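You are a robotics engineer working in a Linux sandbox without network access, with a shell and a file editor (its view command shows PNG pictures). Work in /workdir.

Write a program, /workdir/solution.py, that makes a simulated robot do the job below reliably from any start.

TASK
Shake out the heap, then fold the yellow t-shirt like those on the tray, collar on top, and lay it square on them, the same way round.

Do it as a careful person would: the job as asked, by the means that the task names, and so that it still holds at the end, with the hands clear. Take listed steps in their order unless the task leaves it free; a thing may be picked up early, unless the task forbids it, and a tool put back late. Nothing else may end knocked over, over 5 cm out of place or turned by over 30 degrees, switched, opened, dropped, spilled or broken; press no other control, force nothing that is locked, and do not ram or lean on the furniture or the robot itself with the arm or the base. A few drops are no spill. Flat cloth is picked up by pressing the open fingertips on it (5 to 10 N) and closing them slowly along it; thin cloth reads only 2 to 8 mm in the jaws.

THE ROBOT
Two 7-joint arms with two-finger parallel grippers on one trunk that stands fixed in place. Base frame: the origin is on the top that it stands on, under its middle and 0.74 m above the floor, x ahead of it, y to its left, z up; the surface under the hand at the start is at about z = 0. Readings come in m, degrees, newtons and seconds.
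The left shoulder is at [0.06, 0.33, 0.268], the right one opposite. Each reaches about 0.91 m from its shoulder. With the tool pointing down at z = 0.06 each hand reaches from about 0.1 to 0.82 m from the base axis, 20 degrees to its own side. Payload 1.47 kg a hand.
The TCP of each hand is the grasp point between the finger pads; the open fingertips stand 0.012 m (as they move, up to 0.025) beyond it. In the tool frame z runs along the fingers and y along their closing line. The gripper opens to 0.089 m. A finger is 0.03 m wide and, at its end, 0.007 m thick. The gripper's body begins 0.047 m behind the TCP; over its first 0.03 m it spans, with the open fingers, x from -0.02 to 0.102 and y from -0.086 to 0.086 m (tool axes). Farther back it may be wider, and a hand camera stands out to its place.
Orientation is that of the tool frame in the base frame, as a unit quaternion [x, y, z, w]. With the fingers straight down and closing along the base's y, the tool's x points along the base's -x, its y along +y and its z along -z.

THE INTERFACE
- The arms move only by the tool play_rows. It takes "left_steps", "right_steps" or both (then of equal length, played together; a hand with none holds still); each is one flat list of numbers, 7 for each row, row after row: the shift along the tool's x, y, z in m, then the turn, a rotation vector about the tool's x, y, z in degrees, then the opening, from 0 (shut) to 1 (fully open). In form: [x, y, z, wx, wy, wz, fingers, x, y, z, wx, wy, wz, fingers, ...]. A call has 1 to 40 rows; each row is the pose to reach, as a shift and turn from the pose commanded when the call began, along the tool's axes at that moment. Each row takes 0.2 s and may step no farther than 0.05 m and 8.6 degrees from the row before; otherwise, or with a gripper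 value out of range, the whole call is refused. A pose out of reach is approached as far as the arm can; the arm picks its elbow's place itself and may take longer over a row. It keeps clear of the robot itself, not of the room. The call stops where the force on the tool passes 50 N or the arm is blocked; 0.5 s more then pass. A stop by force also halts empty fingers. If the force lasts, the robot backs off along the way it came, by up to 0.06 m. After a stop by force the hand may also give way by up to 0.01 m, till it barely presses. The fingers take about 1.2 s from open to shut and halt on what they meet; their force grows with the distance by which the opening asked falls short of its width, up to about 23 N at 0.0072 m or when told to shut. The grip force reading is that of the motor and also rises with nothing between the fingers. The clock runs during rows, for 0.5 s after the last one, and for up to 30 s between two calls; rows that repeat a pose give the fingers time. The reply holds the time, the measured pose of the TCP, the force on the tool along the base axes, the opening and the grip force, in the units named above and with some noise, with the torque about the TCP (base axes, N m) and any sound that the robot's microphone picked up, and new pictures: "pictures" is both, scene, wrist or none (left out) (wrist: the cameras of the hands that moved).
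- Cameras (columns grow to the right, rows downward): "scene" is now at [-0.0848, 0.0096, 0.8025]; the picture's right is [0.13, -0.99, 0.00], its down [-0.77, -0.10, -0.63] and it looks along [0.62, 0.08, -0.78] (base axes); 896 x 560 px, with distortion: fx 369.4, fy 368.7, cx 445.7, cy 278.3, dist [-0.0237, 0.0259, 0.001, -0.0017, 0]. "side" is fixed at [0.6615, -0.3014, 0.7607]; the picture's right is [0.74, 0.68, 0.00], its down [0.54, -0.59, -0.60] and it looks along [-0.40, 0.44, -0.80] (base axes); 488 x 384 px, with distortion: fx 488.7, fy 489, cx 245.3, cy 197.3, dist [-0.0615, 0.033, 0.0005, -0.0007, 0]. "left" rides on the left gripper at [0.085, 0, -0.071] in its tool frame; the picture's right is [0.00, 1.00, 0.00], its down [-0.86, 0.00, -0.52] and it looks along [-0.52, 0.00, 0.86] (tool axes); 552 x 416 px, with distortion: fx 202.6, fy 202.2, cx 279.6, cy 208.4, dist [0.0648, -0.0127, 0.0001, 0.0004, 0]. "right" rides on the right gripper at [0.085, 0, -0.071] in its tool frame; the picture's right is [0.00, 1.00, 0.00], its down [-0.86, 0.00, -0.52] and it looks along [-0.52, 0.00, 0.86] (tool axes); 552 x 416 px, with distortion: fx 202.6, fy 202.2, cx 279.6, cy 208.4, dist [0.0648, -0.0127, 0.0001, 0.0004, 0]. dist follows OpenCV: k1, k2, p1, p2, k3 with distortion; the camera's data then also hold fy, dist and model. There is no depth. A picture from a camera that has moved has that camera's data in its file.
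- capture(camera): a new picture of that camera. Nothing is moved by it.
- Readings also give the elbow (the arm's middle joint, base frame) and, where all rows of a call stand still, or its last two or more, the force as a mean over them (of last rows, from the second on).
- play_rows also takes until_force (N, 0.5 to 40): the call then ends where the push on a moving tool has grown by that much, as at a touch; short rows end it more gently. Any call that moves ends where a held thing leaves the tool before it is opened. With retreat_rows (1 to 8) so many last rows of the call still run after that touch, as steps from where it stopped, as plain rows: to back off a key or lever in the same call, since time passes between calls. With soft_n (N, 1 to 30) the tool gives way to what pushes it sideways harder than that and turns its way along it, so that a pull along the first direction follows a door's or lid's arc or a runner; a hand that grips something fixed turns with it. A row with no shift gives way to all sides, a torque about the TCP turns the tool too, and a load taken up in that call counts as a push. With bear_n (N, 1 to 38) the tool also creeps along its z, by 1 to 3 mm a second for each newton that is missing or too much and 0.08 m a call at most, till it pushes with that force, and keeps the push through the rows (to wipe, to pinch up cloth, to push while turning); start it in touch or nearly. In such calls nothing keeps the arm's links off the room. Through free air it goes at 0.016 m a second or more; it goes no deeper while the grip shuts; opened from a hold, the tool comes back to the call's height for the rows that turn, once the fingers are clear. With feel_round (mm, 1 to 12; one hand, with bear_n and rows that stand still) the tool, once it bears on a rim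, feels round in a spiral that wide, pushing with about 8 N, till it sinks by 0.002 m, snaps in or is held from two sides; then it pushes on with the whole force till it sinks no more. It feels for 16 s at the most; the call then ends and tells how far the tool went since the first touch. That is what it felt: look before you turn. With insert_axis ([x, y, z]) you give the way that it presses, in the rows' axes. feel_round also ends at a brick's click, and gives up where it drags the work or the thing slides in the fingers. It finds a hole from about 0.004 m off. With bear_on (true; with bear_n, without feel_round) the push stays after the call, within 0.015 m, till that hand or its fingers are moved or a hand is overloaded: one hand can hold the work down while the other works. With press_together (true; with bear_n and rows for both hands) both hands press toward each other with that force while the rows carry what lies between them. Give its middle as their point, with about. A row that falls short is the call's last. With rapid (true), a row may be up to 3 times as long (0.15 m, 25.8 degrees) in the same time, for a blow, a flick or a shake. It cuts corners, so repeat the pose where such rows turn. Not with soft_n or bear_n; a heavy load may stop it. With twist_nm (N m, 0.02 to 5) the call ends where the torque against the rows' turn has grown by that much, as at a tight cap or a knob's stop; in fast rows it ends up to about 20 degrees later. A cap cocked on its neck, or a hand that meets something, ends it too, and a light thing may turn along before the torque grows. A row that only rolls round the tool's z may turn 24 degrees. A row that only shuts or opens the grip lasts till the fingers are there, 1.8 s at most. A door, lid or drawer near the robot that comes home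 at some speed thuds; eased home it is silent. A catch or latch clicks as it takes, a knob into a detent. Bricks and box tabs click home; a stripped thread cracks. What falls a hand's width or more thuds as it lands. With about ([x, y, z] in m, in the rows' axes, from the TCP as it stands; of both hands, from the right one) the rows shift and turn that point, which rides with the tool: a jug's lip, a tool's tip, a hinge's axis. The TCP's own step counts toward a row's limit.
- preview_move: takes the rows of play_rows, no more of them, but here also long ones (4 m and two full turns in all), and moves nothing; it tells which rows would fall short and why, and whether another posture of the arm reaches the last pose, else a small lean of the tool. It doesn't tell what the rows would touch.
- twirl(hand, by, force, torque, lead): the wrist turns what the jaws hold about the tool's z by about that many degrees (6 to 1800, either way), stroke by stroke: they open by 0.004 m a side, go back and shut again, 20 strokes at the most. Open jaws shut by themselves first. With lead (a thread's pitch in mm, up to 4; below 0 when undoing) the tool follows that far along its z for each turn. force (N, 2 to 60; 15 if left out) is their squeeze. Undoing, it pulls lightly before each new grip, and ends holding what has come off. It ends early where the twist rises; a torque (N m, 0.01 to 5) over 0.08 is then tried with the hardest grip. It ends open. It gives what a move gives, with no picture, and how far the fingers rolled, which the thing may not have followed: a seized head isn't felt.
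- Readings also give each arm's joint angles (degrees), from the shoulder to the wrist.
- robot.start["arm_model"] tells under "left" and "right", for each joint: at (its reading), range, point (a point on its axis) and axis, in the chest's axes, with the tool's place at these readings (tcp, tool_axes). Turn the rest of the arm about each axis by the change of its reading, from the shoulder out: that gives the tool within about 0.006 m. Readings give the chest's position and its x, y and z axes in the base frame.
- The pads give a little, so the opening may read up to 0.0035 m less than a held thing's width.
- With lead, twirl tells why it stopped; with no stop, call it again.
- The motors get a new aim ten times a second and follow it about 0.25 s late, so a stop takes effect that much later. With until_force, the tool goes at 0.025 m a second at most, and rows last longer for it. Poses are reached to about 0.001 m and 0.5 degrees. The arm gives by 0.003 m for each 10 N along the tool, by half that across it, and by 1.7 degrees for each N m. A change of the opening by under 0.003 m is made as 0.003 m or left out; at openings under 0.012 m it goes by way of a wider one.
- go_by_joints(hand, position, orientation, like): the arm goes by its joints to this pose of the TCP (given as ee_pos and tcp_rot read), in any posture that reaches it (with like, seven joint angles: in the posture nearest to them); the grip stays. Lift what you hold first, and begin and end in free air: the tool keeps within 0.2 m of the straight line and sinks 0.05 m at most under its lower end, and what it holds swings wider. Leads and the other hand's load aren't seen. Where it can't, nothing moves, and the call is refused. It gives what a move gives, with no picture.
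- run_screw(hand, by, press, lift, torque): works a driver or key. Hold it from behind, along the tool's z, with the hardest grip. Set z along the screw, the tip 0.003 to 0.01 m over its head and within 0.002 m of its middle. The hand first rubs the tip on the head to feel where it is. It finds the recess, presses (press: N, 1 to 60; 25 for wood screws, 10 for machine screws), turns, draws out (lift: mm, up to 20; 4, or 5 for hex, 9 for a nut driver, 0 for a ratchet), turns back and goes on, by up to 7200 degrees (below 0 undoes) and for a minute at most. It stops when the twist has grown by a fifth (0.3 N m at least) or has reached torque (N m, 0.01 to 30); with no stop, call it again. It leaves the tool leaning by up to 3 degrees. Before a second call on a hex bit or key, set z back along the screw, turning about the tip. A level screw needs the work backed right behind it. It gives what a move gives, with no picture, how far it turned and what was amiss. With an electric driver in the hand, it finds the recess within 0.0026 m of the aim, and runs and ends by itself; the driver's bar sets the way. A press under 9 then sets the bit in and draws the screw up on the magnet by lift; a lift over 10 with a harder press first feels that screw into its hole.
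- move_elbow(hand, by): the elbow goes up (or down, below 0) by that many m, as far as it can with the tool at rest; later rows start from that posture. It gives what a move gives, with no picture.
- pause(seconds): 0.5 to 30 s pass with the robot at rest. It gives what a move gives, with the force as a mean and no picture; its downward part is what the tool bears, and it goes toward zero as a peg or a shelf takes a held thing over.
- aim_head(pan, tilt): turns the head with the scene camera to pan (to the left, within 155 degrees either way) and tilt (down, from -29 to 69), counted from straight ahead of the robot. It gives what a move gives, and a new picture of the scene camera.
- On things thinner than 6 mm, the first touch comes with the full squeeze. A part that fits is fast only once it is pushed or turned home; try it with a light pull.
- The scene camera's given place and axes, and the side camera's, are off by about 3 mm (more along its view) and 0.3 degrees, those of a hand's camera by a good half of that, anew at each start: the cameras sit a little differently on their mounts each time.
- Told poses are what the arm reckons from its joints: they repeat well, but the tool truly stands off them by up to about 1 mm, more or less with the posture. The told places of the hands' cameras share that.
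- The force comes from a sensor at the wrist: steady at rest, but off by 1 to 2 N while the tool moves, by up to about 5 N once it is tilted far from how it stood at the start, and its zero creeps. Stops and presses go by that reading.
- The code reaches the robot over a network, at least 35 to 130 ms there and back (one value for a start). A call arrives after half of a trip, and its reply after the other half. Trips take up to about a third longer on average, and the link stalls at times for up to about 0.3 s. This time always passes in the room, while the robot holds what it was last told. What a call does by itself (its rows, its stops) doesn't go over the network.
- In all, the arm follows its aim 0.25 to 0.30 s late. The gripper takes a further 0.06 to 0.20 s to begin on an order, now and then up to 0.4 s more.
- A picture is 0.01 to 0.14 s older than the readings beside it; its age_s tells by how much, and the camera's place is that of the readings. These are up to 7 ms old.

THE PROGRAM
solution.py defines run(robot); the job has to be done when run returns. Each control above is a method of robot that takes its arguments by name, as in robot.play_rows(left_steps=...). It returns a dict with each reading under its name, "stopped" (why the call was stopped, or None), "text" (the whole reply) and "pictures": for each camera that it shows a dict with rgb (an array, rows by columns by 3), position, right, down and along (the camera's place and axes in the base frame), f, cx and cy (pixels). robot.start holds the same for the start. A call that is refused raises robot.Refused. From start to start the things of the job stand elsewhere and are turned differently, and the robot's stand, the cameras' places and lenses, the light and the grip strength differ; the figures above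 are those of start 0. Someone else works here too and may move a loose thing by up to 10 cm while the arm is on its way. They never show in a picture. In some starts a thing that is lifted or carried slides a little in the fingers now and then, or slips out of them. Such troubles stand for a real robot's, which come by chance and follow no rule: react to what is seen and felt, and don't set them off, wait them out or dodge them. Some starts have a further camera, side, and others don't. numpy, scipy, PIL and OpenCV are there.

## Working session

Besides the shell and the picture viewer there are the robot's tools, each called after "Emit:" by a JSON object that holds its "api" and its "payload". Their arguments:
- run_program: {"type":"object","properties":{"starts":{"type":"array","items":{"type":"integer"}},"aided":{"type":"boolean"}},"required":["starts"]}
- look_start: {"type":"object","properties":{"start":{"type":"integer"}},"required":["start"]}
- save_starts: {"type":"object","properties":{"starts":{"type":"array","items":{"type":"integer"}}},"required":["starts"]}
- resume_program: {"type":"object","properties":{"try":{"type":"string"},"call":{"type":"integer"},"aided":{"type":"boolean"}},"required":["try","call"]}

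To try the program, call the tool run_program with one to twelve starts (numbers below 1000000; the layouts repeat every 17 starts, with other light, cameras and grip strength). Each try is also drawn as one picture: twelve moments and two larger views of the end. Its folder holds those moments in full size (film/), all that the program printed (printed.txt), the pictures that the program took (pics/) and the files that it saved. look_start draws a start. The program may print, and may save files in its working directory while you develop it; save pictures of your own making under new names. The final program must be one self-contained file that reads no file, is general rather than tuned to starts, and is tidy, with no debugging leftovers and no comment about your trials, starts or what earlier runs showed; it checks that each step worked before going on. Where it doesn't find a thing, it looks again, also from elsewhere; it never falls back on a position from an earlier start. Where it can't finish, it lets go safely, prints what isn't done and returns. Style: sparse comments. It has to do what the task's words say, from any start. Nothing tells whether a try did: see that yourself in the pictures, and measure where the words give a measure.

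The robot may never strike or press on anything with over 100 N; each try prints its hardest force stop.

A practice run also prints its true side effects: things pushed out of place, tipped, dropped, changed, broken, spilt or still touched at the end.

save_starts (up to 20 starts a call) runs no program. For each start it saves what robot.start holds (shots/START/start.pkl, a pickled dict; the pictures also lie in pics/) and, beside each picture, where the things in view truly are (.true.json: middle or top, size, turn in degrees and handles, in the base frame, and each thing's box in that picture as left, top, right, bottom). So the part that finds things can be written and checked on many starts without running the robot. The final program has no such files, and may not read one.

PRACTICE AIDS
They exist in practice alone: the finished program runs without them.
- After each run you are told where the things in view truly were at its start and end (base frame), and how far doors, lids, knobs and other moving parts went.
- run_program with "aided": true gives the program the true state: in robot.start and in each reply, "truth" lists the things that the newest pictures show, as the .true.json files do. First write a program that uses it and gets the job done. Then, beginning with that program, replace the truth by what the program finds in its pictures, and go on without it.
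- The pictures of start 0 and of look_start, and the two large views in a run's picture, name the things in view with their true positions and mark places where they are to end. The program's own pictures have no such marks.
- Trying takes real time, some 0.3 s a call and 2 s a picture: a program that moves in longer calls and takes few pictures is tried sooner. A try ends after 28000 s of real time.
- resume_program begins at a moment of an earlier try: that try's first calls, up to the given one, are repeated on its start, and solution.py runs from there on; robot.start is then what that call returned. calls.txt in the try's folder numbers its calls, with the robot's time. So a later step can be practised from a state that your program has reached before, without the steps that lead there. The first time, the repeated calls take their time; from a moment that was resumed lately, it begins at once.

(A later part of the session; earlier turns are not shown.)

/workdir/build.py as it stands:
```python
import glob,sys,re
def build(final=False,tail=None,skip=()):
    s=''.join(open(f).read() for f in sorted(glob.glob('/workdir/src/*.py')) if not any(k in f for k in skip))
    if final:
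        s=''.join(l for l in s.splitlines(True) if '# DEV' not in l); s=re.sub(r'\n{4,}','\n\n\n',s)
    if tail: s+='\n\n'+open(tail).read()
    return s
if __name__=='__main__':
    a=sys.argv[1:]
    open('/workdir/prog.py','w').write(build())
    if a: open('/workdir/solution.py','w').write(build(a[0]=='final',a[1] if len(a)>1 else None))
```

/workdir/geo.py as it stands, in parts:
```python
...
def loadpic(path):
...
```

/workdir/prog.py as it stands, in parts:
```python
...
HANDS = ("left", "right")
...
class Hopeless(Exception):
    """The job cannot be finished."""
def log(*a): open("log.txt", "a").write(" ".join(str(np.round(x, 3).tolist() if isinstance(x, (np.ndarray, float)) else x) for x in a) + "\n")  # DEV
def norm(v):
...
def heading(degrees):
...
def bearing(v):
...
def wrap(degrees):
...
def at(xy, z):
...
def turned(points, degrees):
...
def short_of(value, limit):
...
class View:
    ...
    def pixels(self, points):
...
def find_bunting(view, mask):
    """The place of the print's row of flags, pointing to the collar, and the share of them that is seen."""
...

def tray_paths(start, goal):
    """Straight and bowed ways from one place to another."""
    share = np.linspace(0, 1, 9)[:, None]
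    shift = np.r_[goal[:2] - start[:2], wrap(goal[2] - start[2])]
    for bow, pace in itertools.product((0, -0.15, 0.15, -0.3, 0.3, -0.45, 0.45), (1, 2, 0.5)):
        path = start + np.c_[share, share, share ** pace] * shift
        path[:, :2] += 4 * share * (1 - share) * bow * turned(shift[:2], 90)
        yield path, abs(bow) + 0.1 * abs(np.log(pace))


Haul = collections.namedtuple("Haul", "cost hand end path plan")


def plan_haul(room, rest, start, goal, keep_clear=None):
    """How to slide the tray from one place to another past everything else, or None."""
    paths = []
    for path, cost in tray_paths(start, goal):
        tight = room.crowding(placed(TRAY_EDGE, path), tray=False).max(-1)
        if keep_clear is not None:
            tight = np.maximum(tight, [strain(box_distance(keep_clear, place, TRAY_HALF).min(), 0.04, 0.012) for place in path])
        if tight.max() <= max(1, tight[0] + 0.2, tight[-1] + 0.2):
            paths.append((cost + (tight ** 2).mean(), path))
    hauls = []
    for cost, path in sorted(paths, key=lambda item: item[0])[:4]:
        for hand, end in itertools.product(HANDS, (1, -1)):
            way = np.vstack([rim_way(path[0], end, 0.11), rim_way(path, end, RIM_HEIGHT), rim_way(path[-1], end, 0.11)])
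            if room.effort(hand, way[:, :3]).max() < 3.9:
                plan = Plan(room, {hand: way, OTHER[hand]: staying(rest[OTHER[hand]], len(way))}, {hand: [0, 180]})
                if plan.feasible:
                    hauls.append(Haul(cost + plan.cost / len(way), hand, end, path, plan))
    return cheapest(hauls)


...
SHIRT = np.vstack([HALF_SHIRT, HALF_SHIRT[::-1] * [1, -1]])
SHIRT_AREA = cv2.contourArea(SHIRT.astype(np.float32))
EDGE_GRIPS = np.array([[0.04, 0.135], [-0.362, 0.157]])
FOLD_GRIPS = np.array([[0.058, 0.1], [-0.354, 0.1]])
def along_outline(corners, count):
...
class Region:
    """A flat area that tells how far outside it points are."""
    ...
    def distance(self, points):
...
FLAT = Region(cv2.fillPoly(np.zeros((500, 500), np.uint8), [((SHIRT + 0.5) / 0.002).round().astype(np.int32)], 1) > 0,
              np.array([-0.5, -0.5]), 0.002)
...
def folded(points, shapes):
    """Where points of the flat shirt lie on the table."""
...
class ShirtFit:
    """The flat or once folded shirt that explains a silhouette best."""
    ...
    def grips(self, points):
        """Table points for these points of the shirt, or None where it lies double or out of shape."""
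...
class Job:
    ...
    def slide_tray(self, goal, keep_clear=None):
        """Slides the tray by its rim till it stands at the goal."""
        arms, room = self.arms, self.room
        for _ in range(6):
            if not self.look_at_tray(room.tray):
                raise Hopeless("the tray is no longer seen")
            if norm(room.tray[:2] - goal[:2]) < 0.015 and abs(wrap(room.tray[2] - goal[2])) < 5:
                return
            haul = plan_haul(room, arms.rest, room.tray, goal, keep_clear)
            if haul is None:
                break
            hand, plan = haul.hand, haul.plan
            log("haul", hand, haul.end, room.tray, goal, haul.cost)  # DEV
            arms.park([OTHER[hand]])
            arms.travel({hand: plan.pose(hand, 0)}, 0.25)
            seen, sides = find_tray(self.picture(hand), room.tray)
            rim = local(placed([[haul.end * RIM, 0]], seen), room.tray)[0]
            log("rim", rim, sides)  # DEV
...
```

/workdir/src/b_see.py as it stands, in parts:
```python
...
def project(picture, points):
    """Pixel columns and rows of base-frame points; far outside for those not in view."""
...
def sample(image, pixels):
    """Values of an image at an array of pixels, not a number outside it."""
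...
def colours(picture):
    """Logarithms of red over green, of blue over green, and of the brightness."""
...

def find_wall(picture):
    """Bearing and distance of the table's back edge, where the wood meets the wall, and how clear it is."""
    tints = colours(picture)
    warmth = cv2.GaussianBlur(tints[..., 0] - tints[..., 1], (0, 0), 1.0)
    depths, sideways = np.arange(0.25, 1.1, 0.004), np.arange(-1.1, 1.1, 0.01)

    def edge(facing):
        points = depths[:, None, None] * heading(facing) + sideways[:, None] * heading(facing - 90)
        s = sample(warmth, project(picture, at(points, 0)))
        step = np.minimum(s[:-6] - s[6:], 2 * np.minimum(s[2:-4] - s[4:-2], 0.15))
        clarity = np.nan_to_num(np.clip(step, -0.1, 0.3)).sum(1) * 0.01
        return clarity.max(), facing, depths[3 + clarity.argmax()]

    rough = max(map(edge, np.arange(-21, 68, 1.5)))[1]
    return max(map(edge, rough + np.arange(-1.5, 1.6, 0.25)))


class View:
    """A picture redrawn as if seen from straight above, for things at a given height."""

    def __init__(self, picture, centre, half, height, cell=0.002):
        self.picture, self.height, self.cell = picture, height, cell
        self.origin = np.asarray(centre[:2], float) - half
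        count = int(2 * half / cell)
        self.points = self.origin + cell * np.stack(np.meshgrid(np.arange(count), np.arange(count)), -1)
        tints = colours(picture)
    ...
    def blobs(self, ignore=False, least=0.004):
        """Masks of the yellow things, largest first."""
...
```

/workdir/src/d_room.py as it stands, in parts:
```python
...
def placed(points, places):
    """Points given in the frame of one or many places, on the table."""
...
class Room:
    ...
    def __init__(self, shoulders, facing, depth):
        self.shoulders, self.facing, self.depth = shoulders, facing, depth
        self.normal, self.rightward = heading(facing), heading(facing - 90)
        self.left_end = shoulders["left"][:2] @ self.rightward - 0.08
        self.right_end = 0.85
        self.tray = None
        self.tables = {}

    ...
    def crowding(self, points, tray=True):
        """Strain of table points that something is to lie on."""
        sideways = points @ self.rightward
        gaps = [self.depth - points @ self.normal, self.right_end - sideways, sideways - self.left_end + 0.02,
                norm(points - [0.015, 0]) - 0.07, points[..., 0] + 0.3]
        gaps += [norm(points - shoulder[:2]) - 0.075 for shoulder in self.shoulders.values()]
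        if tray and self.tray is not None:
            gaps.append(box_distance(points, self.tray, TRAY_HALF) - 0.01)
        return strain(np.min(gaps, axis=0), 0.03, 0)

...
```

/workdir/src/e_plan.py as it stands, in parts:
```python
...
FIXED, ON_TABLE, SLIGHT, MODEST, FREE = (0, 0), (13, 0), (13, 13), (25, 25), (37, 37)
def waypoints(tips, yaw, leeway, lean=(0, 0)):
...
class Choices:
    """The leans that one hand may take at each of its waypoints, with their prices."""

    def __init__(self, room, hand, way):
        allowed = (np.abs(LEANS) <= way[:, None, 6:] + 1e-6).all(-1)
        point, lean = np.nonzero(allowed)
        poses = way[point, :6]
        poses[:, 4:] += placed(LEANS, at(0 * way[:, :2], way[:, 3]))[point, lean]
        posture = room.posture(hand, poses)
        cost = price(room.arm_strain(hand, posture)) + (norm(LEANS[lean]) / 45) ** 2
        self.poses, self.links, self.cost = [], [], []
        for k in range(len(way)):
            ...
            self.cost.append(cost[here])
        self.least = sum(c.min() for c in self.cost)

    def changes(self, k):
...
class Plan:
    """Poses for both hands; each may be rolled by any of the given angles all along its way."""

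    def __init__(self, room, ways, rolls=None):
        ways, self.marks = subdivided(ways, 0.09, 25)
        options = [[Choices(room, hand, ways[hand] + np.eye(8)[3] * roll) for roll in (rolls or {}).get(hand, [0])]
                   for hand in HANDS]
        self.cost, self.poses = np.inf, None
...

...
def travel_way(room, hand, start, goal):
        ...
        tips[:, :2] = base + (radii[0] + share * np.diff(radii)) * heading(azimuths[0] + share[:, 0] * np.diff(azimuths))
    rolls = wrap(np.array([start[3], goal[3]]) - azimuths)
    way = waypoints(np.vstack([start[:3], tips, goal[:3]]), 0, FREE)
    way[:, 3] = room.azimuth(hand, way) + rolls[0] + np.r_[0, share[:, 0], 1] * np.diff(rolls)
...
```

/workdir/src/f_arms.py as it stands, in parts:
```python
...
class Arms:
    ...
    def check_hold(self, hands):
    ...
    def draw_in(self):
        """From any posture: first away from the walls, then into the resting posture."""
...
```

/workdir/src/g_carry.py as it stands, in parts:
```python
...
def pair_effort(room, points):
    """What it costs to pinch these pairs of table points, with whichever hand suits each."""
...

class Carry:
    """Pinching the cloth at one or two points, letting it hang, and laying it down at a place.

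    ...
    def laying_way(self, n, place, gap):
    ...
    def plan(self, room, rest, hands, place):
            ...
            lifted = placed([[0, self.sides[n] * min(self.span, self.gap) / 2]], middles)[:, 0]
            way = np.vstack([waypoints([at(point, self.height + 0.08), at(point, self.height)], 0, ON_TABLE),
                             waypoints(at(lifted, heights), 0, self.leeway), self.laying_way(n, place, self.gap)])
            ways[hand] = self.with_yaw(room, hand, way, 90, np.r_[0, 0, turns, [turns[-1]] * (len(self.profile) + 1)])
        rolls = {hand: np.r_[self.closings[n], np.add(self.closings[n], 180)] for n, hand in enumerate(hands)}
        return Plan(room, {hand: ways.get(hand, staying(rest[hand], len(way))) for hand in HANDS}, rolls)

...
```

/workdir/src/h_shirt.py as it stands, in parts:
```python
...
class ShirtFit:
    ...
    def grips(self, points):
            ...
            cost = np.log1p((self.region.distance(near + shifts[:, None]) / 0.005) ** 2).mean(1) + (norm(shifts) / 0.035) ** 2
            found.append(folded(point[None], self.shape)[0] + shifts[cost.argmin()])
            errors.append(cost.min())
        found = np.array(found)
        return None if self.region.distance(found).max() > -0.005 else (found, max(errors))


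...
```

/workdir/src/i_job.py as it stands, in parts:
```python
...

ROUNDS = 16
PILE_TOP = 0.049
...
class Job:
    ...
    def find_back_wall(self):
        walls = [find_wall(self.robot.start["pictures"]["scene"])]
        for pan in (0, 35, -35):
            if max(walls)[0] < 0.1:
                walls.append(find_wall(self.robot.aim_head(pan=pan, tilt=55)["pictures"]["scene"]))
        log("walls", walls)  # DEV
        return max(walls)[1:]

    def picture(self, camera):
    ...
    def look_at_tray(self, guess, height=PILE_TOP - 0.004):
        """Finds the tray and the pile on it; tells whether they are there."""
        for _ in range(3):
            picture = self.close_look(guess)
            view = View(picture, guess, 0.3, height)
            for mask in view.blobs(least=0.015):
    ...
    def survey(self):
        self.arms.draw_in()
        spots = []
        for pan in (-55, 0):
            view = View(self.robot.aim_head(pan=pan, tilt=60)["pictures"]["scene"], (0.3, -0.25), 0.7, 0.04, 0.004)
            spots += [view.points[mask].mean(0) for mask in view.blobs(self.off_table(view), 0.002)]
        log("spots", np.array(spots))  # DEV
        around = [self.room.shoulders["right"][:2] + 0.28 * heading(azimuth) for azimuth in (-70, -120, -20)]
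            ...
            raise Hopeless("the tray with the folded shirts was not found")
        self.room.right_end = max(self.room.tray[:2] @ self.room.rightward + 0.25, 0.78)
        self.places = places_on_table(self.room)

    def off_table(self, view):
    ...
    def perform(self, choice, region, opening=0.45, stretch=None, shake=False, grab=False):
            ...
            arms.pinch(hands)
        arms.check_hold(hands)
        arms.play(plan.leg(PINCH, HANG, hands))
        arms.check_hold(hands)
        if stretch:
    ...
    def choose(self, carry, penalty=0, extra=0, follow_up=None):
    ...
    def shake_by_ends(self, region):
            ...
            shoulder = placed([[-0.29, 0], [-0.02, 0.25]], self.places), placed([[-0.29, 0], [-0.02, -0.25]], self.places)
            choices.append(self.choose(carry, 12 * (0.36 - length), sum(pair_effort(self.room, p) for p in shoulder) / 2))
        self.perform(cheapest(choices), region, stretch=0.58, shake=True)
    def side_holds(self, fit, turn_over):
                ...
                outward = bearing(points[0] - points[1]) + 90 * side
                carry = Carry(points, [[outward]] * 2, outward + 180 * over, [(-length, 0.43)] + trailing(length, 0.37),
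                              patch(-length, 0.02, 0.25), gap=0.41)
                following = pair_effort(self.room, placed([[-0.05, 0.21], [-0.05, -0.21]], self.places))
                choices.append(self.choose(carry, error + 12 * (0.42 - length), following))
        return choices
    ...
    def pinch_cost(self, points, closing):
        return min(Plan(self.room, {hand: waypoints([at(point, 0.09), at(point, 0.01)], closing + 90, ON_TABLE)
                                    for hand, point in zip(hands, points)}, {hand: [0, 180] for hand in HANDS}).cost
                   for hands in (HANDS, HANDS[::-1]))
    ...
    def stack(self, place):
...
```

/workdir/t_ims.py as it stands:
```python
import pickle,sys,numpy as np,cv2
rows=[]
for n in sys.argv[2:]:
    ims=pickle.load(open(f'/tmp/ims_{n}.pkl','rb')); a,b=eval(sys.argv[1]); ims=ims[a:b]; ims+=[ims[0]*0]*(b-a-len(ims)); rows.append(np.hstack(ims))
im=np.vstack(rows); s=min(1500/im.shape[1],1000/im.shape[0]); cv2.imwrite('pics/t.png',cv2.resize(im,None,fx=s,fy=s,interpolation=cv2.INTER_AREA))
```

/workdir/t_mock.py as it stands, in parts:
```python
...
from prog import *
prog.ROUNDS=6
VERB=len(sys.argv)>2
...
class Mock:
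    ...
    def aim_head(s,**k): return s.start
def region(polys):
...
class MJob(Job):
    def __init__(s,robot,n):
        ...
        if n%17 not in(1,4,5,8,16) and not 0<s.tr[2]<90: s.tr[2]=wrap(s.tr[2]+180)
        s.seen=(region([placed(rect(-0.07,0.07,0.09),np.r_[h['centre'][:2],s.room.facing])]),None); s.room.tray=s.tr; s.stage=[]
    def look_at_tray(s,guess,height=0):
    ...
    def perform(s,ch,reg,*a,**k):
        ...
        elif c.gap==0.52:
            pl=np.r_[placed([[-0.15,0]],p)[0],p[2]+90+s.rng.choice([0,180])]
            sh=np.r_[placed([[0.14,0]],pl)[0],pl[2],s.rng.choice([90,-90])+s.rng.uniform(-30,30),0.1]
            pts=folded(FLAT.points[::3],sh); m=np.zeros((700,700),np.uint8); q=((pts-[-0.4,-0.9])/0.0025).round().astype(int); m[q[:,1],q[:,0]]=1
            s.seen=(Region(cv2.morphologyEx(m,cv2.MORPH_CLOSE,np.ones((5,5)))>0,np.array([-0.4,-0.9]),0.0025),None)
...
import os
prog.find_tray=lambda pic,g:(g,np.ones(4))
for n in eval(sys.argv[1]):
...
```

View /workdir/pics/t.png

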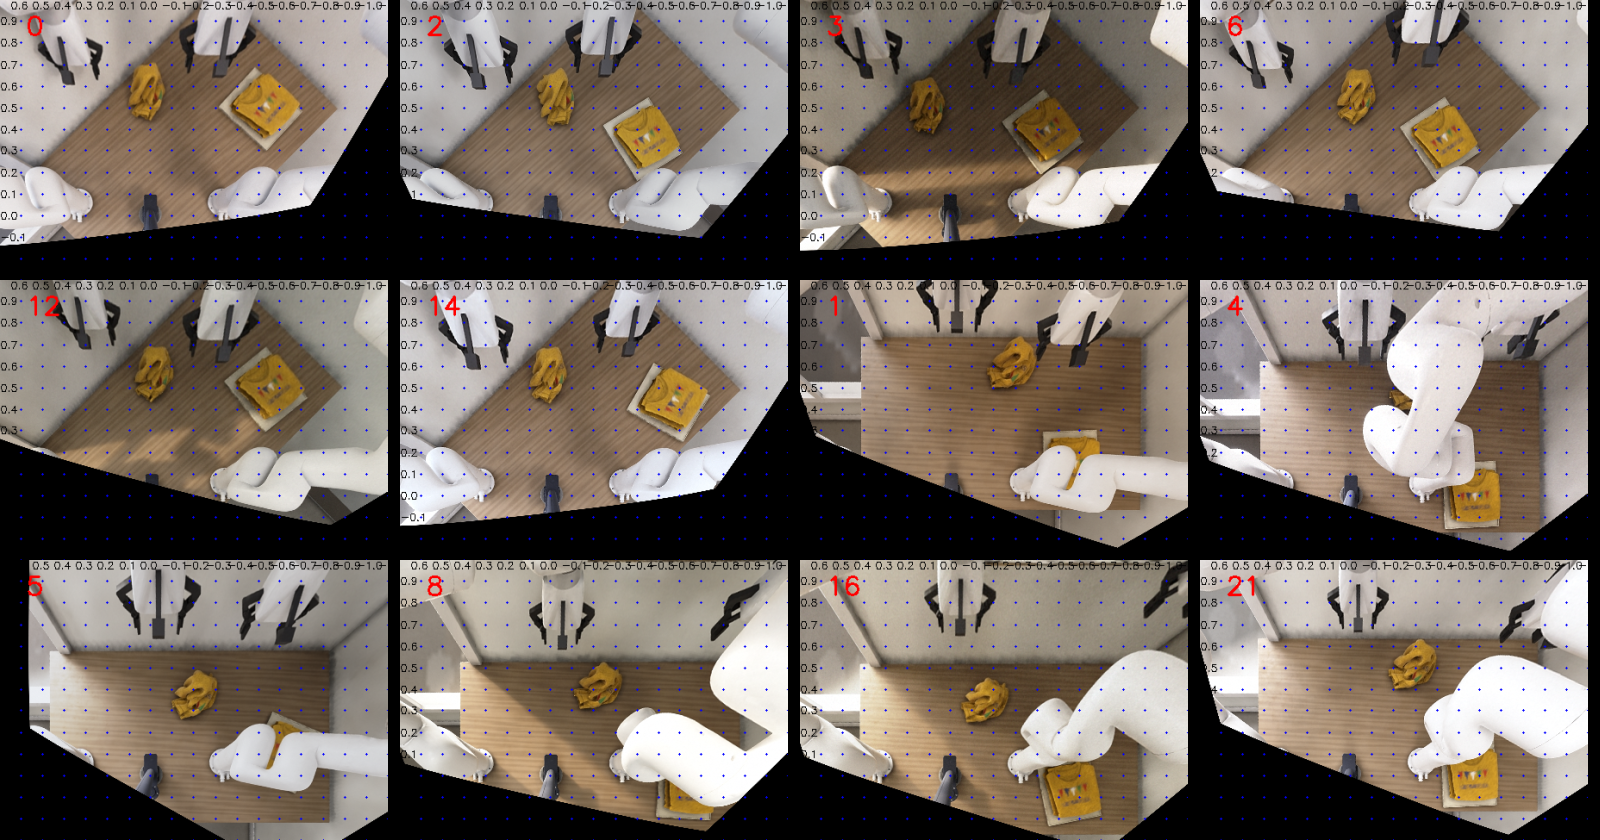

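```bash
cd /workdir; python3 - <<'EOF'
s=open('src/b_see.py').read()
a=s.index('def find_wall'); b=s.index('class View')
s=s[:a]+'''def find_table_edge(picture, facings, depths):
    """How clear the straight edge is at which the wood ends, its bearing and its distance."""
    tints = colours(picture)
    warmth = cv2.GaussianBlur(tints[..., 0] - tints[..., 1], (0, 0), 1.0)
    depths, sideways = np.arange(*depths, 0.004), np.arange(-1.1, 1.1, 0.01)

    def edge(facing):
        points = depths[:, None, None] * heading(facing) + sideways[:, None] * heading(facing - 90)
        s = sample(warmth, project(picture, at(points, 0)))
        step = np.minimum(s[:-6] - s[6:], 2 * np.minimum(s[2:-4] - s[4:-2], 0.15))
        clarity = np.nan_to_num(np.clip(step, -0.1, 0.3)).sum(1) * 0.01
        return clarity.max(), facing, depths[3 + clarity.argmax()]

    rough = max(map(edge, facings))[1]
    return max(map(edge, rough + np.arange(-1.5, 1.6, 0.25)))


'''+s[b:]
open('src/b_see.py','w').write(s)
s=open('src/d_room.py').read()
s=s.replace("        self.right_end = 0.85\n","        self.right_end, self.front = 0.8, depth - 0.7\n")
s=s.replace("norm(points - [0.015, 0]) - 0.07, points[..., 0] + 0.3]","norm(points - [0.015, 0]) - 0.07, points @ self.normal - self.front]")
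open('src/d_room.py','w').write(s)
s=open('src/i_job.py').read()
s=s.replace('''        walls = [find_wall(self.robot.start["pictures"]["scene"])]
        for pan in (0, 35, -35):
            if max(walls)[0] < 0.1:
                walls.append(find_wall(self.robot.aim_head(pan=pan, tilt=55)["pictures"]["scene"]))
        log("walls", walls)  # DEV
        return max(walls)[1:]
''','''        for pan in (None, 0, 35, -35):
            reply = self.robot.start if pan is None else self.robot.aim_head(pan=pan, tilt=55)
            clarity, facing, depth = find_table_edge(reply["pictures"]["scene"], np.arange(-21, 68, 1.5), (0.25, 1.1))
            log("wall", float(clarity), float(facing), float(depth))  # DEV
            if clarity > 0.1:
                return facing, depth
        raise Hopeless("the table's back edge was not found")
''')
s=s.replace('''        self.arms.draw_in()
        spots = []
        for pan in (-55, 0):
            view = View(self.robot.aim_head(pan=pan, tilt=60)["pictures"]["scene"], (0.3, -0.25), 0.7, 0.04, 0.004)
            spots += [view.points[mask].mean(0) for mask in view.blobs(self.off_table(view), 0.002)]
''','''        room = self.room
        self.arms.draw_in()
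        pictures = [self.robot.aim_head(pan=pan, tilt=60)["pictures"]["scene"] for pan in (-100, -55, 0)]
        right, front = (max(find_table_edge(picture, [room.facing - turn], depths) for picture in pictures)
                        for turn, depths in ((90, (0.6, 1.3)), (180, (0.55 - room.depth, 1.0 - room.depth))))
        log("edges", np.array(right), np.array(front))  # DEV
        room.right_end = right[2] if right[0] > 0.05 else room.right_end
        room.front = -front[2] if front[0] > 0.05 else room.front
        views = [View(picture, (0.3, -0.25), 0.7, 0.04, 0.004) for picture in pictures]
        spots = [view.points[mask].mean(0) for view in views for mask in view.blobs(self.off_table(view), 0.002)]
''')
s=s.replace("        self.room.right_end = max(self.room.tray[:2] @ self.room.rightward + 0.25, 0.78)\n","")
open('src/i_job.py','w').write(s)
s=open('t_mock.py').read()
s=s.replace('''            pl=np.r_[placed([[-0.15,0]],p)[0],p[2]+90+s.rng.choice([0,180])]
            sh=np.r_[placed([[0.14,0]],pl)[0],pl[2],s.rng.choice([90,-90])+s.rng.uniform(-30,30),0.1]
''','''            m=s.rng.choice([1,-1]); A=np.array([-0.365,0.16*m]); u=s.rng.random(); B=(np.array([0.09,-0.06])*u+(1-u)*np.array([-0.04,-0.225]))*[1,m]
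            an=bearing(B-A)+s.rng.choice([90,-90]); rot=p[2]-an
            sh=np.r_[p[:2]-turned((A+B)/2,rot),rot,an,(A-FLAT.centre)@heading(an)+0.012]
''')
s=s.replace("s.room.tray=s.tr;","s.room.tray=s.tr; s.room.front=s.room.depth-0.78; s.room.right_end=0.94 if s.room.facing>20 else 0.87;")
s=s.replace("prog.find_tray=lambda","_f=prog.find_table_edge\nprog.find_table_edge=lambda p,f,d:_f(p,f,d) if len(f)>1 else (0,0,0)\nprog.find_tray=lambda")
open('t_mock.py','w').write(s)
EOF
python3 build.py; rm -f /tmp/bad_*
(timeout 550 python3 t_mock.py "[3,6,0]" > /tmp/m1.txt 2>&1 &) ; timeout 550 python3 t_mock.py "[4,5,16]" > /tmp/m2.txt 2>&1; sleep 8; cat /tmp/m1.txt /tmp/m2.txt | uniq -c | cut -c1-250; python3 t_ims.py 1,8 3 6 0 4 5 16
```

```text
      1    NOT DONE the shirt could not be shaken out flat
      1 3 tray [ 0.38 -0.43 37.5 ] r:0.50/1.1 r:0.60/0.5 rl:0.36/2.5 rl:0.35/2.2 r:0.60/0.3 rl:0.36/2.5 sim 175 cpu 21
      1    BAD TRAVEL 203.5
      1 6 tray [ 0.35 -0.41 33.5 ] r:0.50/1.0 r:0.60/0.6 rl:0.30/3.6 lr:0.28/2.4 lr:0.06/0.7 lr:0.14/3.0 rl:0.14/2.5 sim 242 cpu 15
      1 0 tray [ 0.49 -0.51 47.  ] r:0.50/1.1 r:0.60/0.6 rl:0.36/1.6 lr:0.35/2.2 lr:0.06/0.6 lr:0.14/2.1 lr:0.14/0.9 sim 240 cpu 12
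      1    NOT DONE the shirt could not be shaken out flat
      1 4 tray [ 0.  -0.6  0. ] r:0.50/1.0 r:0.60/0.3 lr:0.36/0.6 r:0.60/0.3 lr:0.36/0.5 r:0.60/0.4 sim 190 cpu 18
      3     setback the hands cannot reach the shirt as it lies
      1    NOT DONE the shirt could not be shaken out flat
      1 5 tray [  0.1   -0.61 -22.  ] l:0.50/1.0 r:0.60/0.4 rl:0.36/1.1 sim 111 cpu 13
      1    NOT DONE the shirt could not be shaken out flat
      1 16 tray [ 0.  -0.6  0. ] r:0.50/1.0 r:0.60/0.2 rl:0.36/2.8 r:0.60/0.5 rl:0.36/2.6 l:0.60/0.4 sim 219 cpu 20
```

View /workdir/pics/t.png

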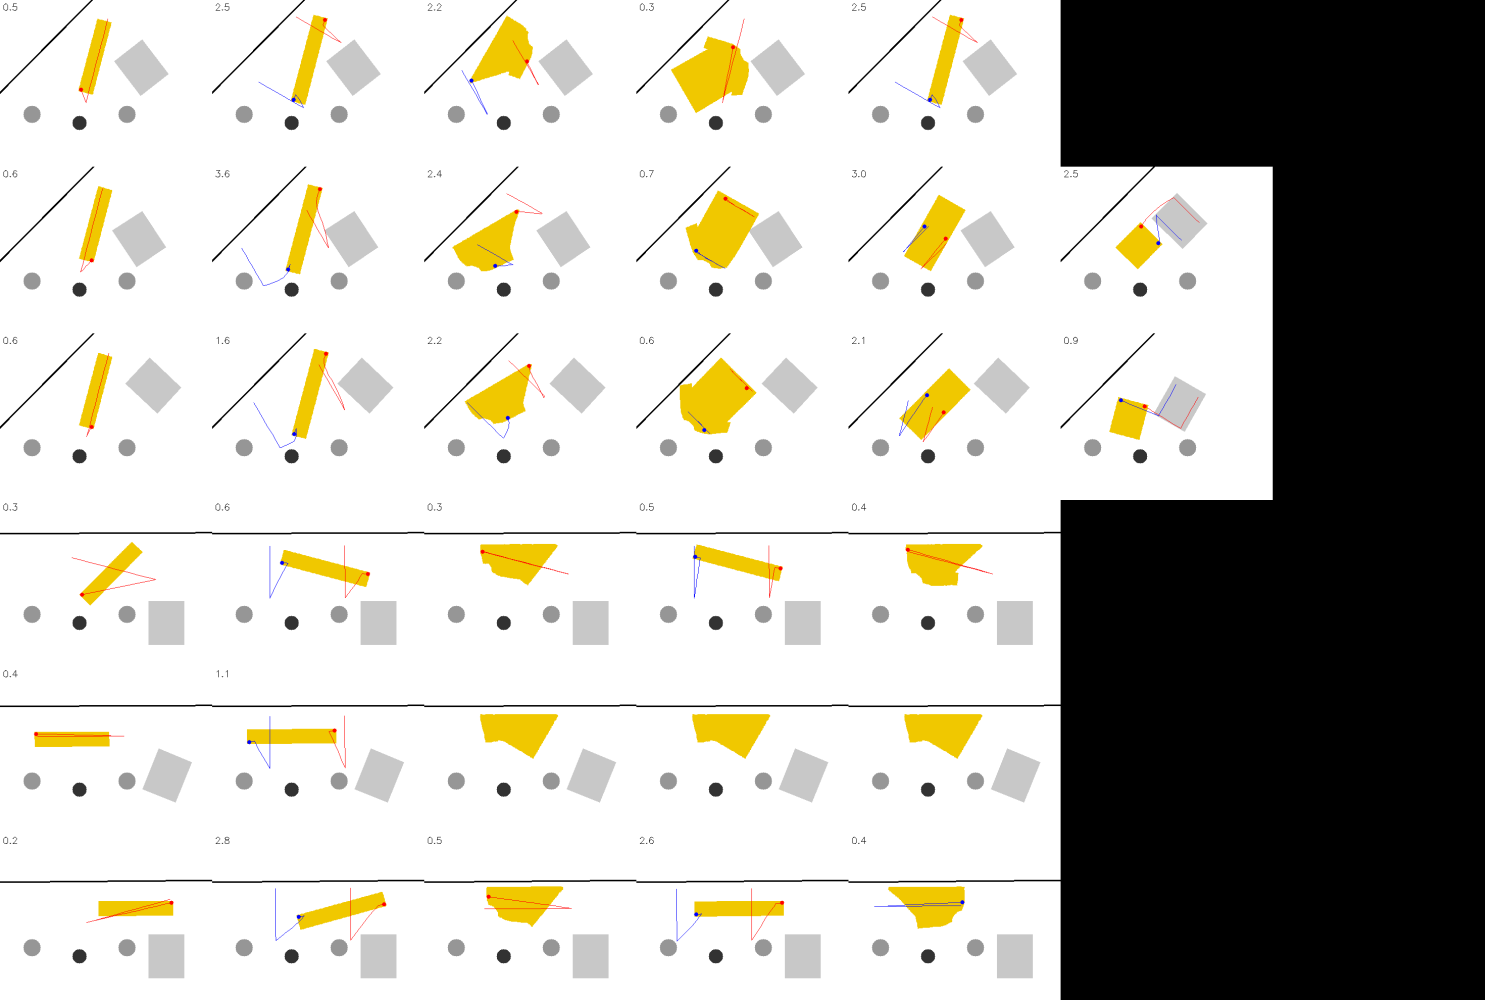

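```bash
cd /workdir; python3 - <<'EOF'
s=open('src/e_plan.py').read()
s=s.replace('''    def __init__(self, room, hand, way):
        allowed''','''    def __init__(self, room, hand, way, penalty):
        allowed''')
s=s.replace('''        self.least = sum(c.min() for c in self.cost)
''','''        self.cost[0] += penalty
        self.least = sum(c.min() for c in self.cost)
''')
s=s.replace('''    """Poses for both hands; each may be rolled by any of the given angles all along its way."""''','''    """Poses for both hands; each may be rolled by any of the given angles, the first two preferred."""''')
s=s.replace('''        options = [[Choices(room, hand, ways[hand] + np.eye(8)[3] * roll) for roll in (rolls or {}).get(hand, [0])]
                   for hand in HANDS]''','''        options = [[Choices(room, hand, ways[hand] + np.eye(8)[3] * roll, 3.0 * (n > 1))
                    for n, roll in enumerate((rolls or {}).get(hand, [0]))] for hand in HANDS]''')
open('src/e_plan.py','w').write(s)
s=open('src/g_carry.py').read()
s=s.replace('''            way = np.vstack([waypoints([at(point, self.height + 0.08), at(point, self.height)], 0, ON_TABLE),
                             waypoints(at(lifted, heights), 0, self.leeway), self.laying_way(n, place, self.gap)])''','''            way = np.vstack([pinching_way(point, self.height), waypoints(at(lifted, heights), 0, self.leeway),
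                             self.laying_way(n, place, self.gap)])''')
s=s.replace('''        rolls = {hand: np.r_[self.closings[n], np.add(self.closings[n], 180)] for n, hand in enumerate(hands)}
''','''        rolls = {hand: np.add.outer(self.closings[n], [0, 180]).ravel() for n, hand in enumerate(hands)}
''')
s=s.replace('''class Carry:
''','''def pinching_way(point, height, yaw=0):
    return np.vstack([waypoints(at(point, height + 0.07), yaw, MODEST), waypoints(at(point, height), yaw, ON_TABLE)])


class Carry:
''')
open('src/g_carry.py','w').write(s)
s=open('src/i_job.py').read()
s=s.replace("{hand: waypoints([at(point, 0.09), at(point, 0.01)], closing + 90, ON_TABLE)\n","{hand: pinching_way(point, 0.008, closing + 90)\n")
s=s.replace("carry = Carry(points, [[outward]] * 2, outward + 180 * over,","carry = Carry(points, [outward + np.array([0, 35, -35])] * 2, outward + 180 * over,")
s=s.replace("choices.append(self.choose(carry, error + 12 * (0.42 - length), following))","""choices.append(self.choose(carry, error + 12 * (0.42 - length), following, lambda place: self.pinch_cost(
                    placed([[0, 0.2], [0, -0.2]], place), place[2])))""")
s=s.replace("""            choices.append(self.choose(carry, 12 * (0.36 - length), sum(pair_effort(self.room, p) for p in shoulder) / 2))""","""            choices.append(self.choose(carry, 12 * (0.36 - length), sum(pair_effort(self.room, p) for p in shoulder) / 2,
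                                       lambda place: self.pinch_cost(placed([[0, 0.26], [0, -0.26]], place), place[2] + 45)))""")
open('src/i_job.py','w').write(s)
EOF
sed -i 's/^prog.ROUNDS=6/prog.ROUNDS=9/' t_mock.py; python3 build.py; rm -f /tmp/bad_*
(timeout 550 python3 t_mock.py "[3,6,0,2,7,9,10,11,12]" > /tmp/m1.txt 2>&1 &) ; timeout 550 python3 t_mock.py "[4,5,16,8,1,13,14,15]" > /tmp/m2.txt 2>&1; sleep 8; cat /tmp/m1.txt /tmp/m2.txt | uniq -c | cut -c1-250
```

```text
      1 3 tray [ 0.38 -0.43 37.5 ] r:0.50/1.1 r:0.60/0.5 rl:0.24/4.2 lr:0.35/2.9 lr:0.21/4.0 lr:0.06/0.8 lr:0.14/2.2 lr:0.14/0.8 sim 270 cpu 26
      1 6 tray [ 0.35 -0.41 33.5 ] r:0.50/1.0 r:0.60/0.6 rl:0.24/4.6 rl:0.28/2.7 rl:0.06/0.7 rl:0.14/1.8 rl:0.14/0.8 sim 248 cpu 16
      1 0 tray [ 0.49 -0.51 47.  ] r:0.50/1.1 r:0.60/0.6 rl:0.36/2.4 lr:0.28/2.4 lr:0.06/0.5 lr:0.14/2.1 lr:0.14/0.9 sim 244 cpu 16
      1    BAD TRAVEL 203.4
      1 2 tray [ 0.36 -0.42 31.71] r:0.50/1.0 r:0.60/0.6 rl:0.30/3.7 rl:0.35/3.7 rl:0.28/3.7 rl:0.06/0.7 rl:0.14/1.9 rl:0.14/0.8 sim 275 cpu 23
      1 7 tray [ 0.42 -0.48 50.  ] r:0.50/1.0 r:0.60/0.5 rl:0.36/3.7 lr:0.35/2.8 lr:0.35/2.7 lr:0.06/0.6 lr:0.14/2.2 lr:0.14/0.6 sim 267 cpu 20
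      1 9 tray [ 0.42 -0.48 50.  ] r:0.50/1.0 r:0.60/0.6 rl:0.24/4.8 rl:0.28/3.0 rl:0.06/0.6 rl:0.14/2.8 rl:0.14/1.5 sim 243 cpu 16
      1 10 tray [ 0.34 -0.4  34.5 ] r:0.50/1.3 r:0.60/0.6 rl:0.24/5.4 rl:0.21/3.2 rl:0.21/2.9 rl:0.06/0.7 rl:0.14/2.1 rl:0.14/0.8 sim 272 cpu 29
      1 11 tray [ 0.42 -0.48 50.  ] r:0.50/1.1 r:0.60/0.5 rl:0.36/3.4 r:0.60/0.3 rl:0.36/3.4 lr:0.35/1.9 lr:0.06/0.5 lr:0.14/2.1 lr:0.14/0.8 sim 296 cpu 27
      1 12 tray [ 0.42 -0.48 50.  ] r:0.50/1.0 r:0.60/0.5 rl:0.24/4.3 r:0.60/0.3 rl:0.24/4.3 lr:0.28/3.1 lr:0.06/0.7 lr:0.14/2.8 rl:0.14/2.3 sim 285 cpu 25
      1 4 tray [ 0.  -0.6  0. ] r:0.50/1.0 r:0.60/0.3 lr:0.36/0.7 r:0.60/0.3 lr:0.36/0.6 lr:0.35/1.5 lr:0.06/0.5 lr:0.14/2.9 lr:0.14/1.0 sim 321 cpu 21
      1 5 tray [  0.1   -0.61 -22.  ] l:0.50/1.0 r:0.60/0.4 rl:0.36/1.3 l:0.60/0.6 rl:0.36/1.3 lr:0.35/2.0 lr:0.06/0.6 rl:0.14/4.6 rl:0.14/2.3 sim 349 cpu 23
      1    BAD TRAVEL 1220.3
      1 16 tray [ 0.  -0.6  0. ] r:0.50/1.1 r:0.60/0.2 rl:0.24/5.6 r:0.60/0.3 rl:0.24/5.3 lr:0.28/3.7 lr:0.06/0.9 lr:0.14/4.4 lr:0.14/2.2 sim 323 cpu 24
      1    BAD TRAVEL 1424.1
      1 8 tray [ 0.  -0.6  0. ] r:0.50/1.1 r:0.60/0.1 rl:0.30/3.0 l:0.60/0.7 rl:0.30/3.1 l:0.60/0.7 rl:0.30/3.1 lr:0.28/2.8 lr:0.06/0.8 lr:0.14/4.8 lr:0.14/1.8 sim 403 cpu 32
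      1    NOT DONE the tray could not be slid to its place
      1 1 tray [ 0.14 -0.54  2.  ] r:0.50/0.9 l:0.60/0.3 rl:0.36/0.3 r:0.60/0.3 rl:0.36/0.6 rl:0.42/0.4 rl:0.06/0.2 rl:0.14/1.9 rl:0.14/0.9 sim 281 cpu 19
      1 13 tray [ 0.39 -0.52 46.  ] r:0.50/1.0 r:0.60/0.5 rl:0.36/0.8 r:0.60/0.8 rl:0.36/0.8 lr:0.35/1.9 lr:0.06/0.5 lr:0.14/2.1 lr:0.14/0.8 sim 290 cpu 23
      1 14 tray [ 0.43 -0.53 60.  ] r:0.50/1.0 r:0.60/0.5 rl:0.36/2.7 lr:0.35/2.4 lr:0.35/1.9 lr:0.35/1.9 lr:0.06/0.5 lr:0.14/2.7 rl:0.14/2.5 sim 284 cpu 38
      1 15 tray [ 0.41 -0.47 66.5 ] r:0.50/1.1 r:0.60/0.5 rl:0.24/3.7 r:0.60/0.3 rl:0.24/3.7 lr:0.28/3.2 lr:0.06/0.6 lr:0.14/1.8 lr:0.14/1.1 sim 298 cpu 28
```

```bash
cd /workdir; python3 t_bad.py | cut -c1-420; python3 t_mock.py [1] v | tail -8 | cut -c1-200
```

```text
44 203 {'l': ([0.27, 0.37, 0.08, -0.56, 0.24, 24.0], [0.25, 0.24, 0.28, -25.0, 0.0, 0.0]), 'r': ([0.56, -0.13, 0.08, -1.35, -0.0, 0.0], [0.27, -0.37, 0.28, -10.0, 0.0, 0.0])} 9 [(0, 'l', 'j3', 1.06)]
0 1220 {'l': ([0.4, -0.31, 0.14, 30.41, 12.15, -20.7], [0.27, 0.37, 0.28, 10.0, 0.0, 0.0])} 14 [(4, 'l', 'wall', 1.06), (5, 'l', 'wall', 1.43), (6, 'l', 'wall', 1.8), (7, 'l', 'rail', 1.28)]
0 1424 {'l': ([0.44, -0.27, 0.14, 30.32, 20.85, -11.88], [0.27, 0.37, 0.28, 10.0, 0.0, 0.0])} 14 [(3, 'l', 'wall', 1.34), (4, 'l', 'wall', 1.64), (5, 'l', 'wall', 1.73), (6, 'l', 'wall', 1.82)]
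       [ 0.28574472,  0.09374207]]), np.float64(0.03999260067939758))
carry ('right', 'left') from [[0.586, -0.254], [0.479, 0.146]] to [0.544, -0.068, 15.25] travel -0.055 cost 0.249 1.025
carry ('right', 'left') from [[0.386, -0.108], [0.548, -0.064]] to [0.424, 0.091, 120.25] travel -0.144 cost 1.9 11.679
haul right 1 [0.142, -0.545, 2.0] [0.245, -0.149, 300.25] 0.669
rim [0.148, -0.0] [1.0, 1.0, 1.0, 1.0]
carry ('right', 'left') from [[0.296, 0.14], [0.444, 0.227]] to [0.244, -0.149, 120.315] travel -0.144 cost 0.875 4.23
   NOT DONE the tray could not be slid to its place
1 tray [ 0.14 -0.54  2.  ] r:0.50/0.9 l:0.60/0.3 rl:0.36/0.3 r:0.60/0.3 rl:0.36/0.6 rl:0.42/0.4 rl:0.06/0.2 rl:0.14/1.9 rl:0.14/0.9 sim 281 cpu 19
```

```bash
cd /workdir; python3 - <<'EOF'
s=open('src/g_carry.py').read()
a=s.index('def tray_paths'); b=s.index('Haul = ')
s=s[:a]+'''def tray_paths(start, goal):
    """Straight and bowed ways from one place to another, with their prices."""
    share = np.linspace(0, 1, 9)[:, None]
    shift = np.r_[goal[:2] - start[:2], wrap(goal[2] - start[2])]
    arch = 4 * share * (1 - share)
    for bow, skew, twist in itertools.product(np.linspace(-0.45, 0.45, 13), (0, -0.6, 0.6), (0, -15, 15, -30, 30)):
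        aside = bow * (1 + skew * (2 * share - 1)) * turned(shift[:2], 90)
        yield start + share * shift + arch * at(aside, twist), abs(bow) + 0.05 * abs(skew) + abs(twist) / 200


'''+s[b:]
s=s.replace('''def plan_haul(room, rest, start, goal, keep_clear=None):''','''def plan_haul(room, rest, start, goal, keep_clear=None, tightest=0.8):''')
s=s.replace("if tight.max() <= max(1, tight[0] + 0.2, tight[-1] + 0.2):","if tight.max() <= max(tightest, tight[0] + 0.2, tight[-1] + 0.2):")
s=s.replace("key=lambda item: item[0])[:4]:","key=lambda item: item[0])[:12:3]:")
open('src/g_carry.py','w').write(s)
s=open('src/i_job.py').read()
s=s.replace("            haul = plan_haul(room, arms.rest, room.tray, goal, keep_clear)\n","            haul = next(filter(None, (plan_haul(room, arms.rest, room.tray, goal, keep_clear, tightest)\n                                      for tightest in (0.8, 1.1, 1.4))), None)\n")
open('src/i_job.py','w').write(s)
s=open('src/e_plan.py').read()
s=s.replace("    rolls = wrap(np.array([start[3], goal[3]]) - azimuths)\n","""        tips[1:-1, :2] -= short_of(room.depth - tips[1:-1, :2] @ room.normal, 0.16)[:, None] * room.normal
    rolls = wrap(np.array([start[3], goal[3]]) - azimuths)
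""")
open('src/e_plan.py','w').write(s)
EOF
python3 build.py; rm -f /tmp/bad_*; (timeout 550 python3 t_mock.py "[1,8]" > /tmp/m1.txt 2>&1 &) ; timeout 550 python3 t_mock.py "[16,5]" > /tmp/m2.txt 2>&1; sleep 8; cat /tmp/m1.txt /tmp/m2.txt | uniq -c | cut -c1-250
cat > t_fit.py <<'EOF'
import sys,time,cv2,numpy as np,prog
from prog import *
from geo import loadpic
from mont import mont
def fitpic(f,tray=None,z=0.004):
    p=loadpic(f); v=View(p,(0.35,-0.15),0.65,z,0.0025); m=v.blobs()[0]; r=Region(m,v.origin,v.cell); b,seen=find_bunting(v,m)
    t=time.time(); fit=ShirtFit(r,b if seen>0.7 else None); t=time.time()-t
    o=cv2.remap(p['rgb'][:,:,::-1].copy(),project(p,at(v.points,z)),None,cv2.INTER_CUBIC)
    px=lambda q:v.pixels(q).round().astype(np.int32)
    cv2.polylines(o,[px(folded(along_outline(SHIRT,300),fit.shape))],1,(255,0,0),1)
    txt=''
    for G,c in((EDGE_GRIPS,(0,0,255)),(FOLD_GRIPS,(0,160,0))):
        for s in(1,-1):
            g=fit.grips(G*[1,s]); txt+=' -' if g is None else f' {g[1]:.2f}'
            for q in g[0] if g else (): cv2.circle(o,px(q),3,c,-1)
    c=px(r.centre); o=cv2.getRectSubPix(o,(280,280),(float(c[0]),float(c[1]))).transpose(1,0,2)[::-1,::-1].copy()
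    o=cv2.resize(o,None,fx=1.5,fy=1.5)
    cv2.putText(o,f'a{r.area/SHIRT_AREA:.2f} e{fit.error:.2f} b{seen:.2f}'+txt,(3,16),0,0.5,(255,255,255),1,cv2.LINE_AA); cv2.putText(o,f.replace('runs/','').replace('pics/',''),(3,412),0,0.5,(255,255,255),1,cv2.LINE_AA)
    return o
if __name__=='__main__':
    ims=[fitpic(f) for f in sys.argv[1:]]
    while len(ims)%4: ims.append(ims[0]*0)
    im=np.vstack([np.hstack(ims[i:i+4]) for i in range(0,len(ims),4)]); cv2.imwrite('pics/t.png',cv2.resize(im,None,fx=0.9,fy=0.9,interpolation=cv2.INTER_AREA))
EOF
python3 t_fit.py runs/009_start103/pics/053_scene.png runs/010_start103/pics/052_scene.png runs/011_start103/pics/069_scene.png runs/012_start103/pics/071_scene.png runs/005_start103/pics/030_scene.png runs/011_start103/pics/062_scene.png $(ls runs/013_start103/pics/*scene.png | tail -2)
```

```text
      1 1 tray [ 0.14 -0.54  2.  ] r:0.50/0.9 l:0.60/0.3 rl:0.36/0.3 r:0.60/0.3 rl:0.36/0.6 rl:0.42/0.4 rl:0.06/0.2 rl:0.14/1.8 rl:0.14/0.9 sim 301 cpu 19
      1 8 tray [ 0.  -0.6  0. ] r:0.50/1.1 r:0.60/0.1 rl:0.30/3.0 l:0.60/0.7 rl:0.30/3.1 l:0.60/0.7 rl:0.30/3.1 lr:0.28/2.8 lr:0.06/0.8 lr:0.14/4.7 lr:0.14/1.8 sim 395 cpu 33
      1 16 tray [ 0.  -0.6  0. ] r:0.50/1.1 r:0.60/0.2 rl:0.24/5.6 r:0.60/0.3 rl:0.24/5.3 lr:0.28/3.7 lr:0.06/0.9 lr:0.14/4.4 lr:0.14/2.2 sim 322 cpu 26
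      1 5 tray [  0.1   -0.61 -22.  ] l:0.50/1.0 r:0.60/0.4 rl:0.36/1.3 l:0.60/0.6 rl:0.36/1.3 lr:0.35/2.0 lr:0.06/0.6 rl:0.14/4.6 rl:0.14/2.3 sim 355 cpu 25
```

View /workdir/pics/t.png

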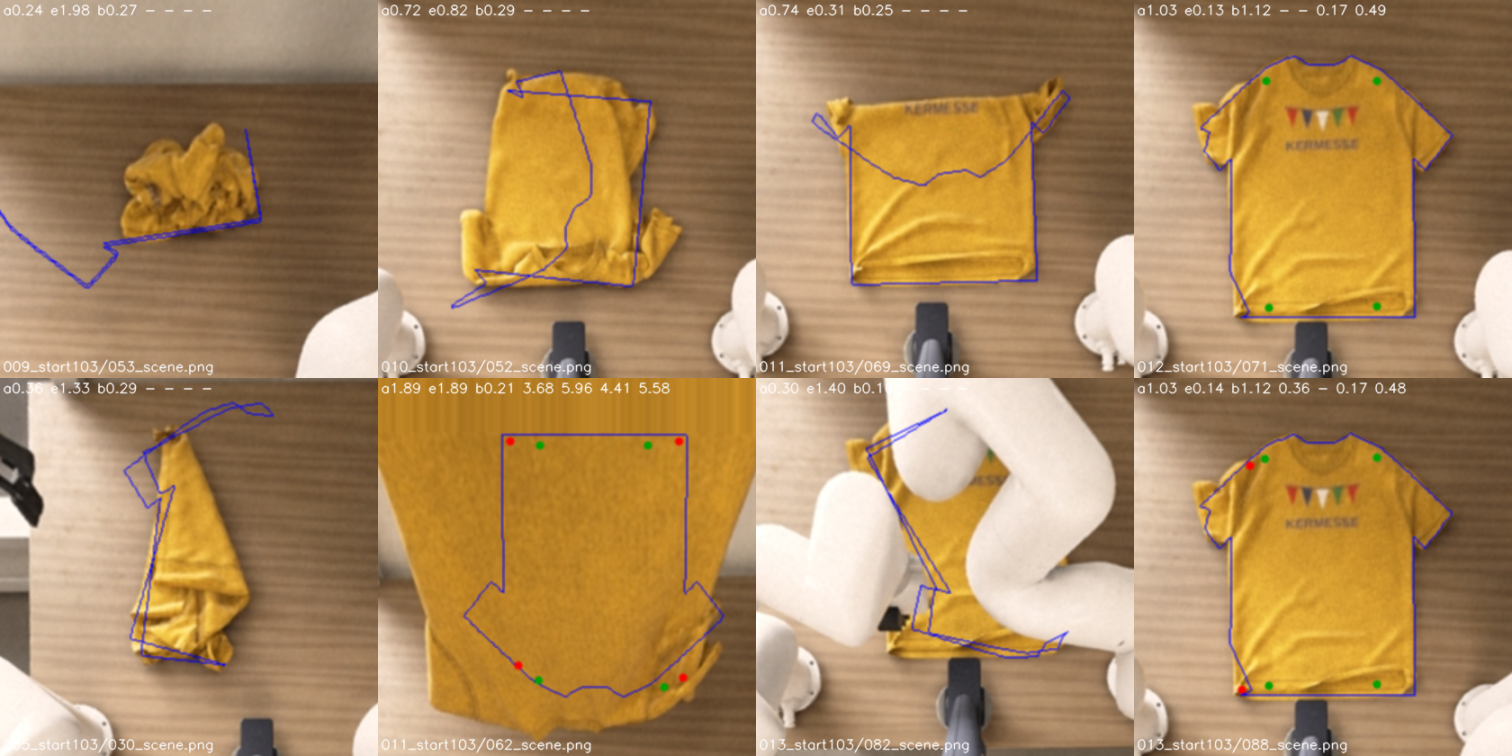

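```bash
cd /workdir; python3 - <<'EOF'
s=open('src/h_shirt.py').read()
s=s.replace('''            found.append(folded(point[None], self.shape)[0] + shifts[cost.argmin()])
            errors.append(cost.min())
        found = np.array(found)
        return None if self.region.distance(found).max() > -0.005 else (found, max(errors))
''','''            matched = folded(point[None], self.shape)[0] + shifts[cost.argmin()]
            nudge = norm(shifts) + (self.region.distance(matched + shifts) > -0.013)
            found.append(matched + shifts[nudge.argmin()])
            errors.append(cost.min() + 20 * nudge.min())
        return (np.array(found), max(errors)) if max(errors) < 2.5 else None
''')
open('src/h_shirt.py','w').write(s)
s=open('src/i_job.py').read()
s=s.replace('''        arms.check_hold(hands)
        laying, down''','''        arms.check_hold(hands)
        self.picture("scene")  # DEV
        laying, down''')
s=s.replace("ROUNDS = 16","ROUNDS = 9").replace("        for _ in range(3):\n            try:\n                self.stack(","        for _ in range(1):\n            try:\n                self.stack(")
open('src/i_job.py','w').write(s)
EOF
python3 build.py dev; python3 t_mock.py [0]
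```

```text
0 tray [ 0.49 -0.51 47.  ] r:0.50/1.1 r:0.60/0.6 rl:0.36/2.4 lr:0.28/2.5 lr:0.06/0.5 lr:0.14/2.1 lr:0.14/0.9 sim 244 cpu 20
```

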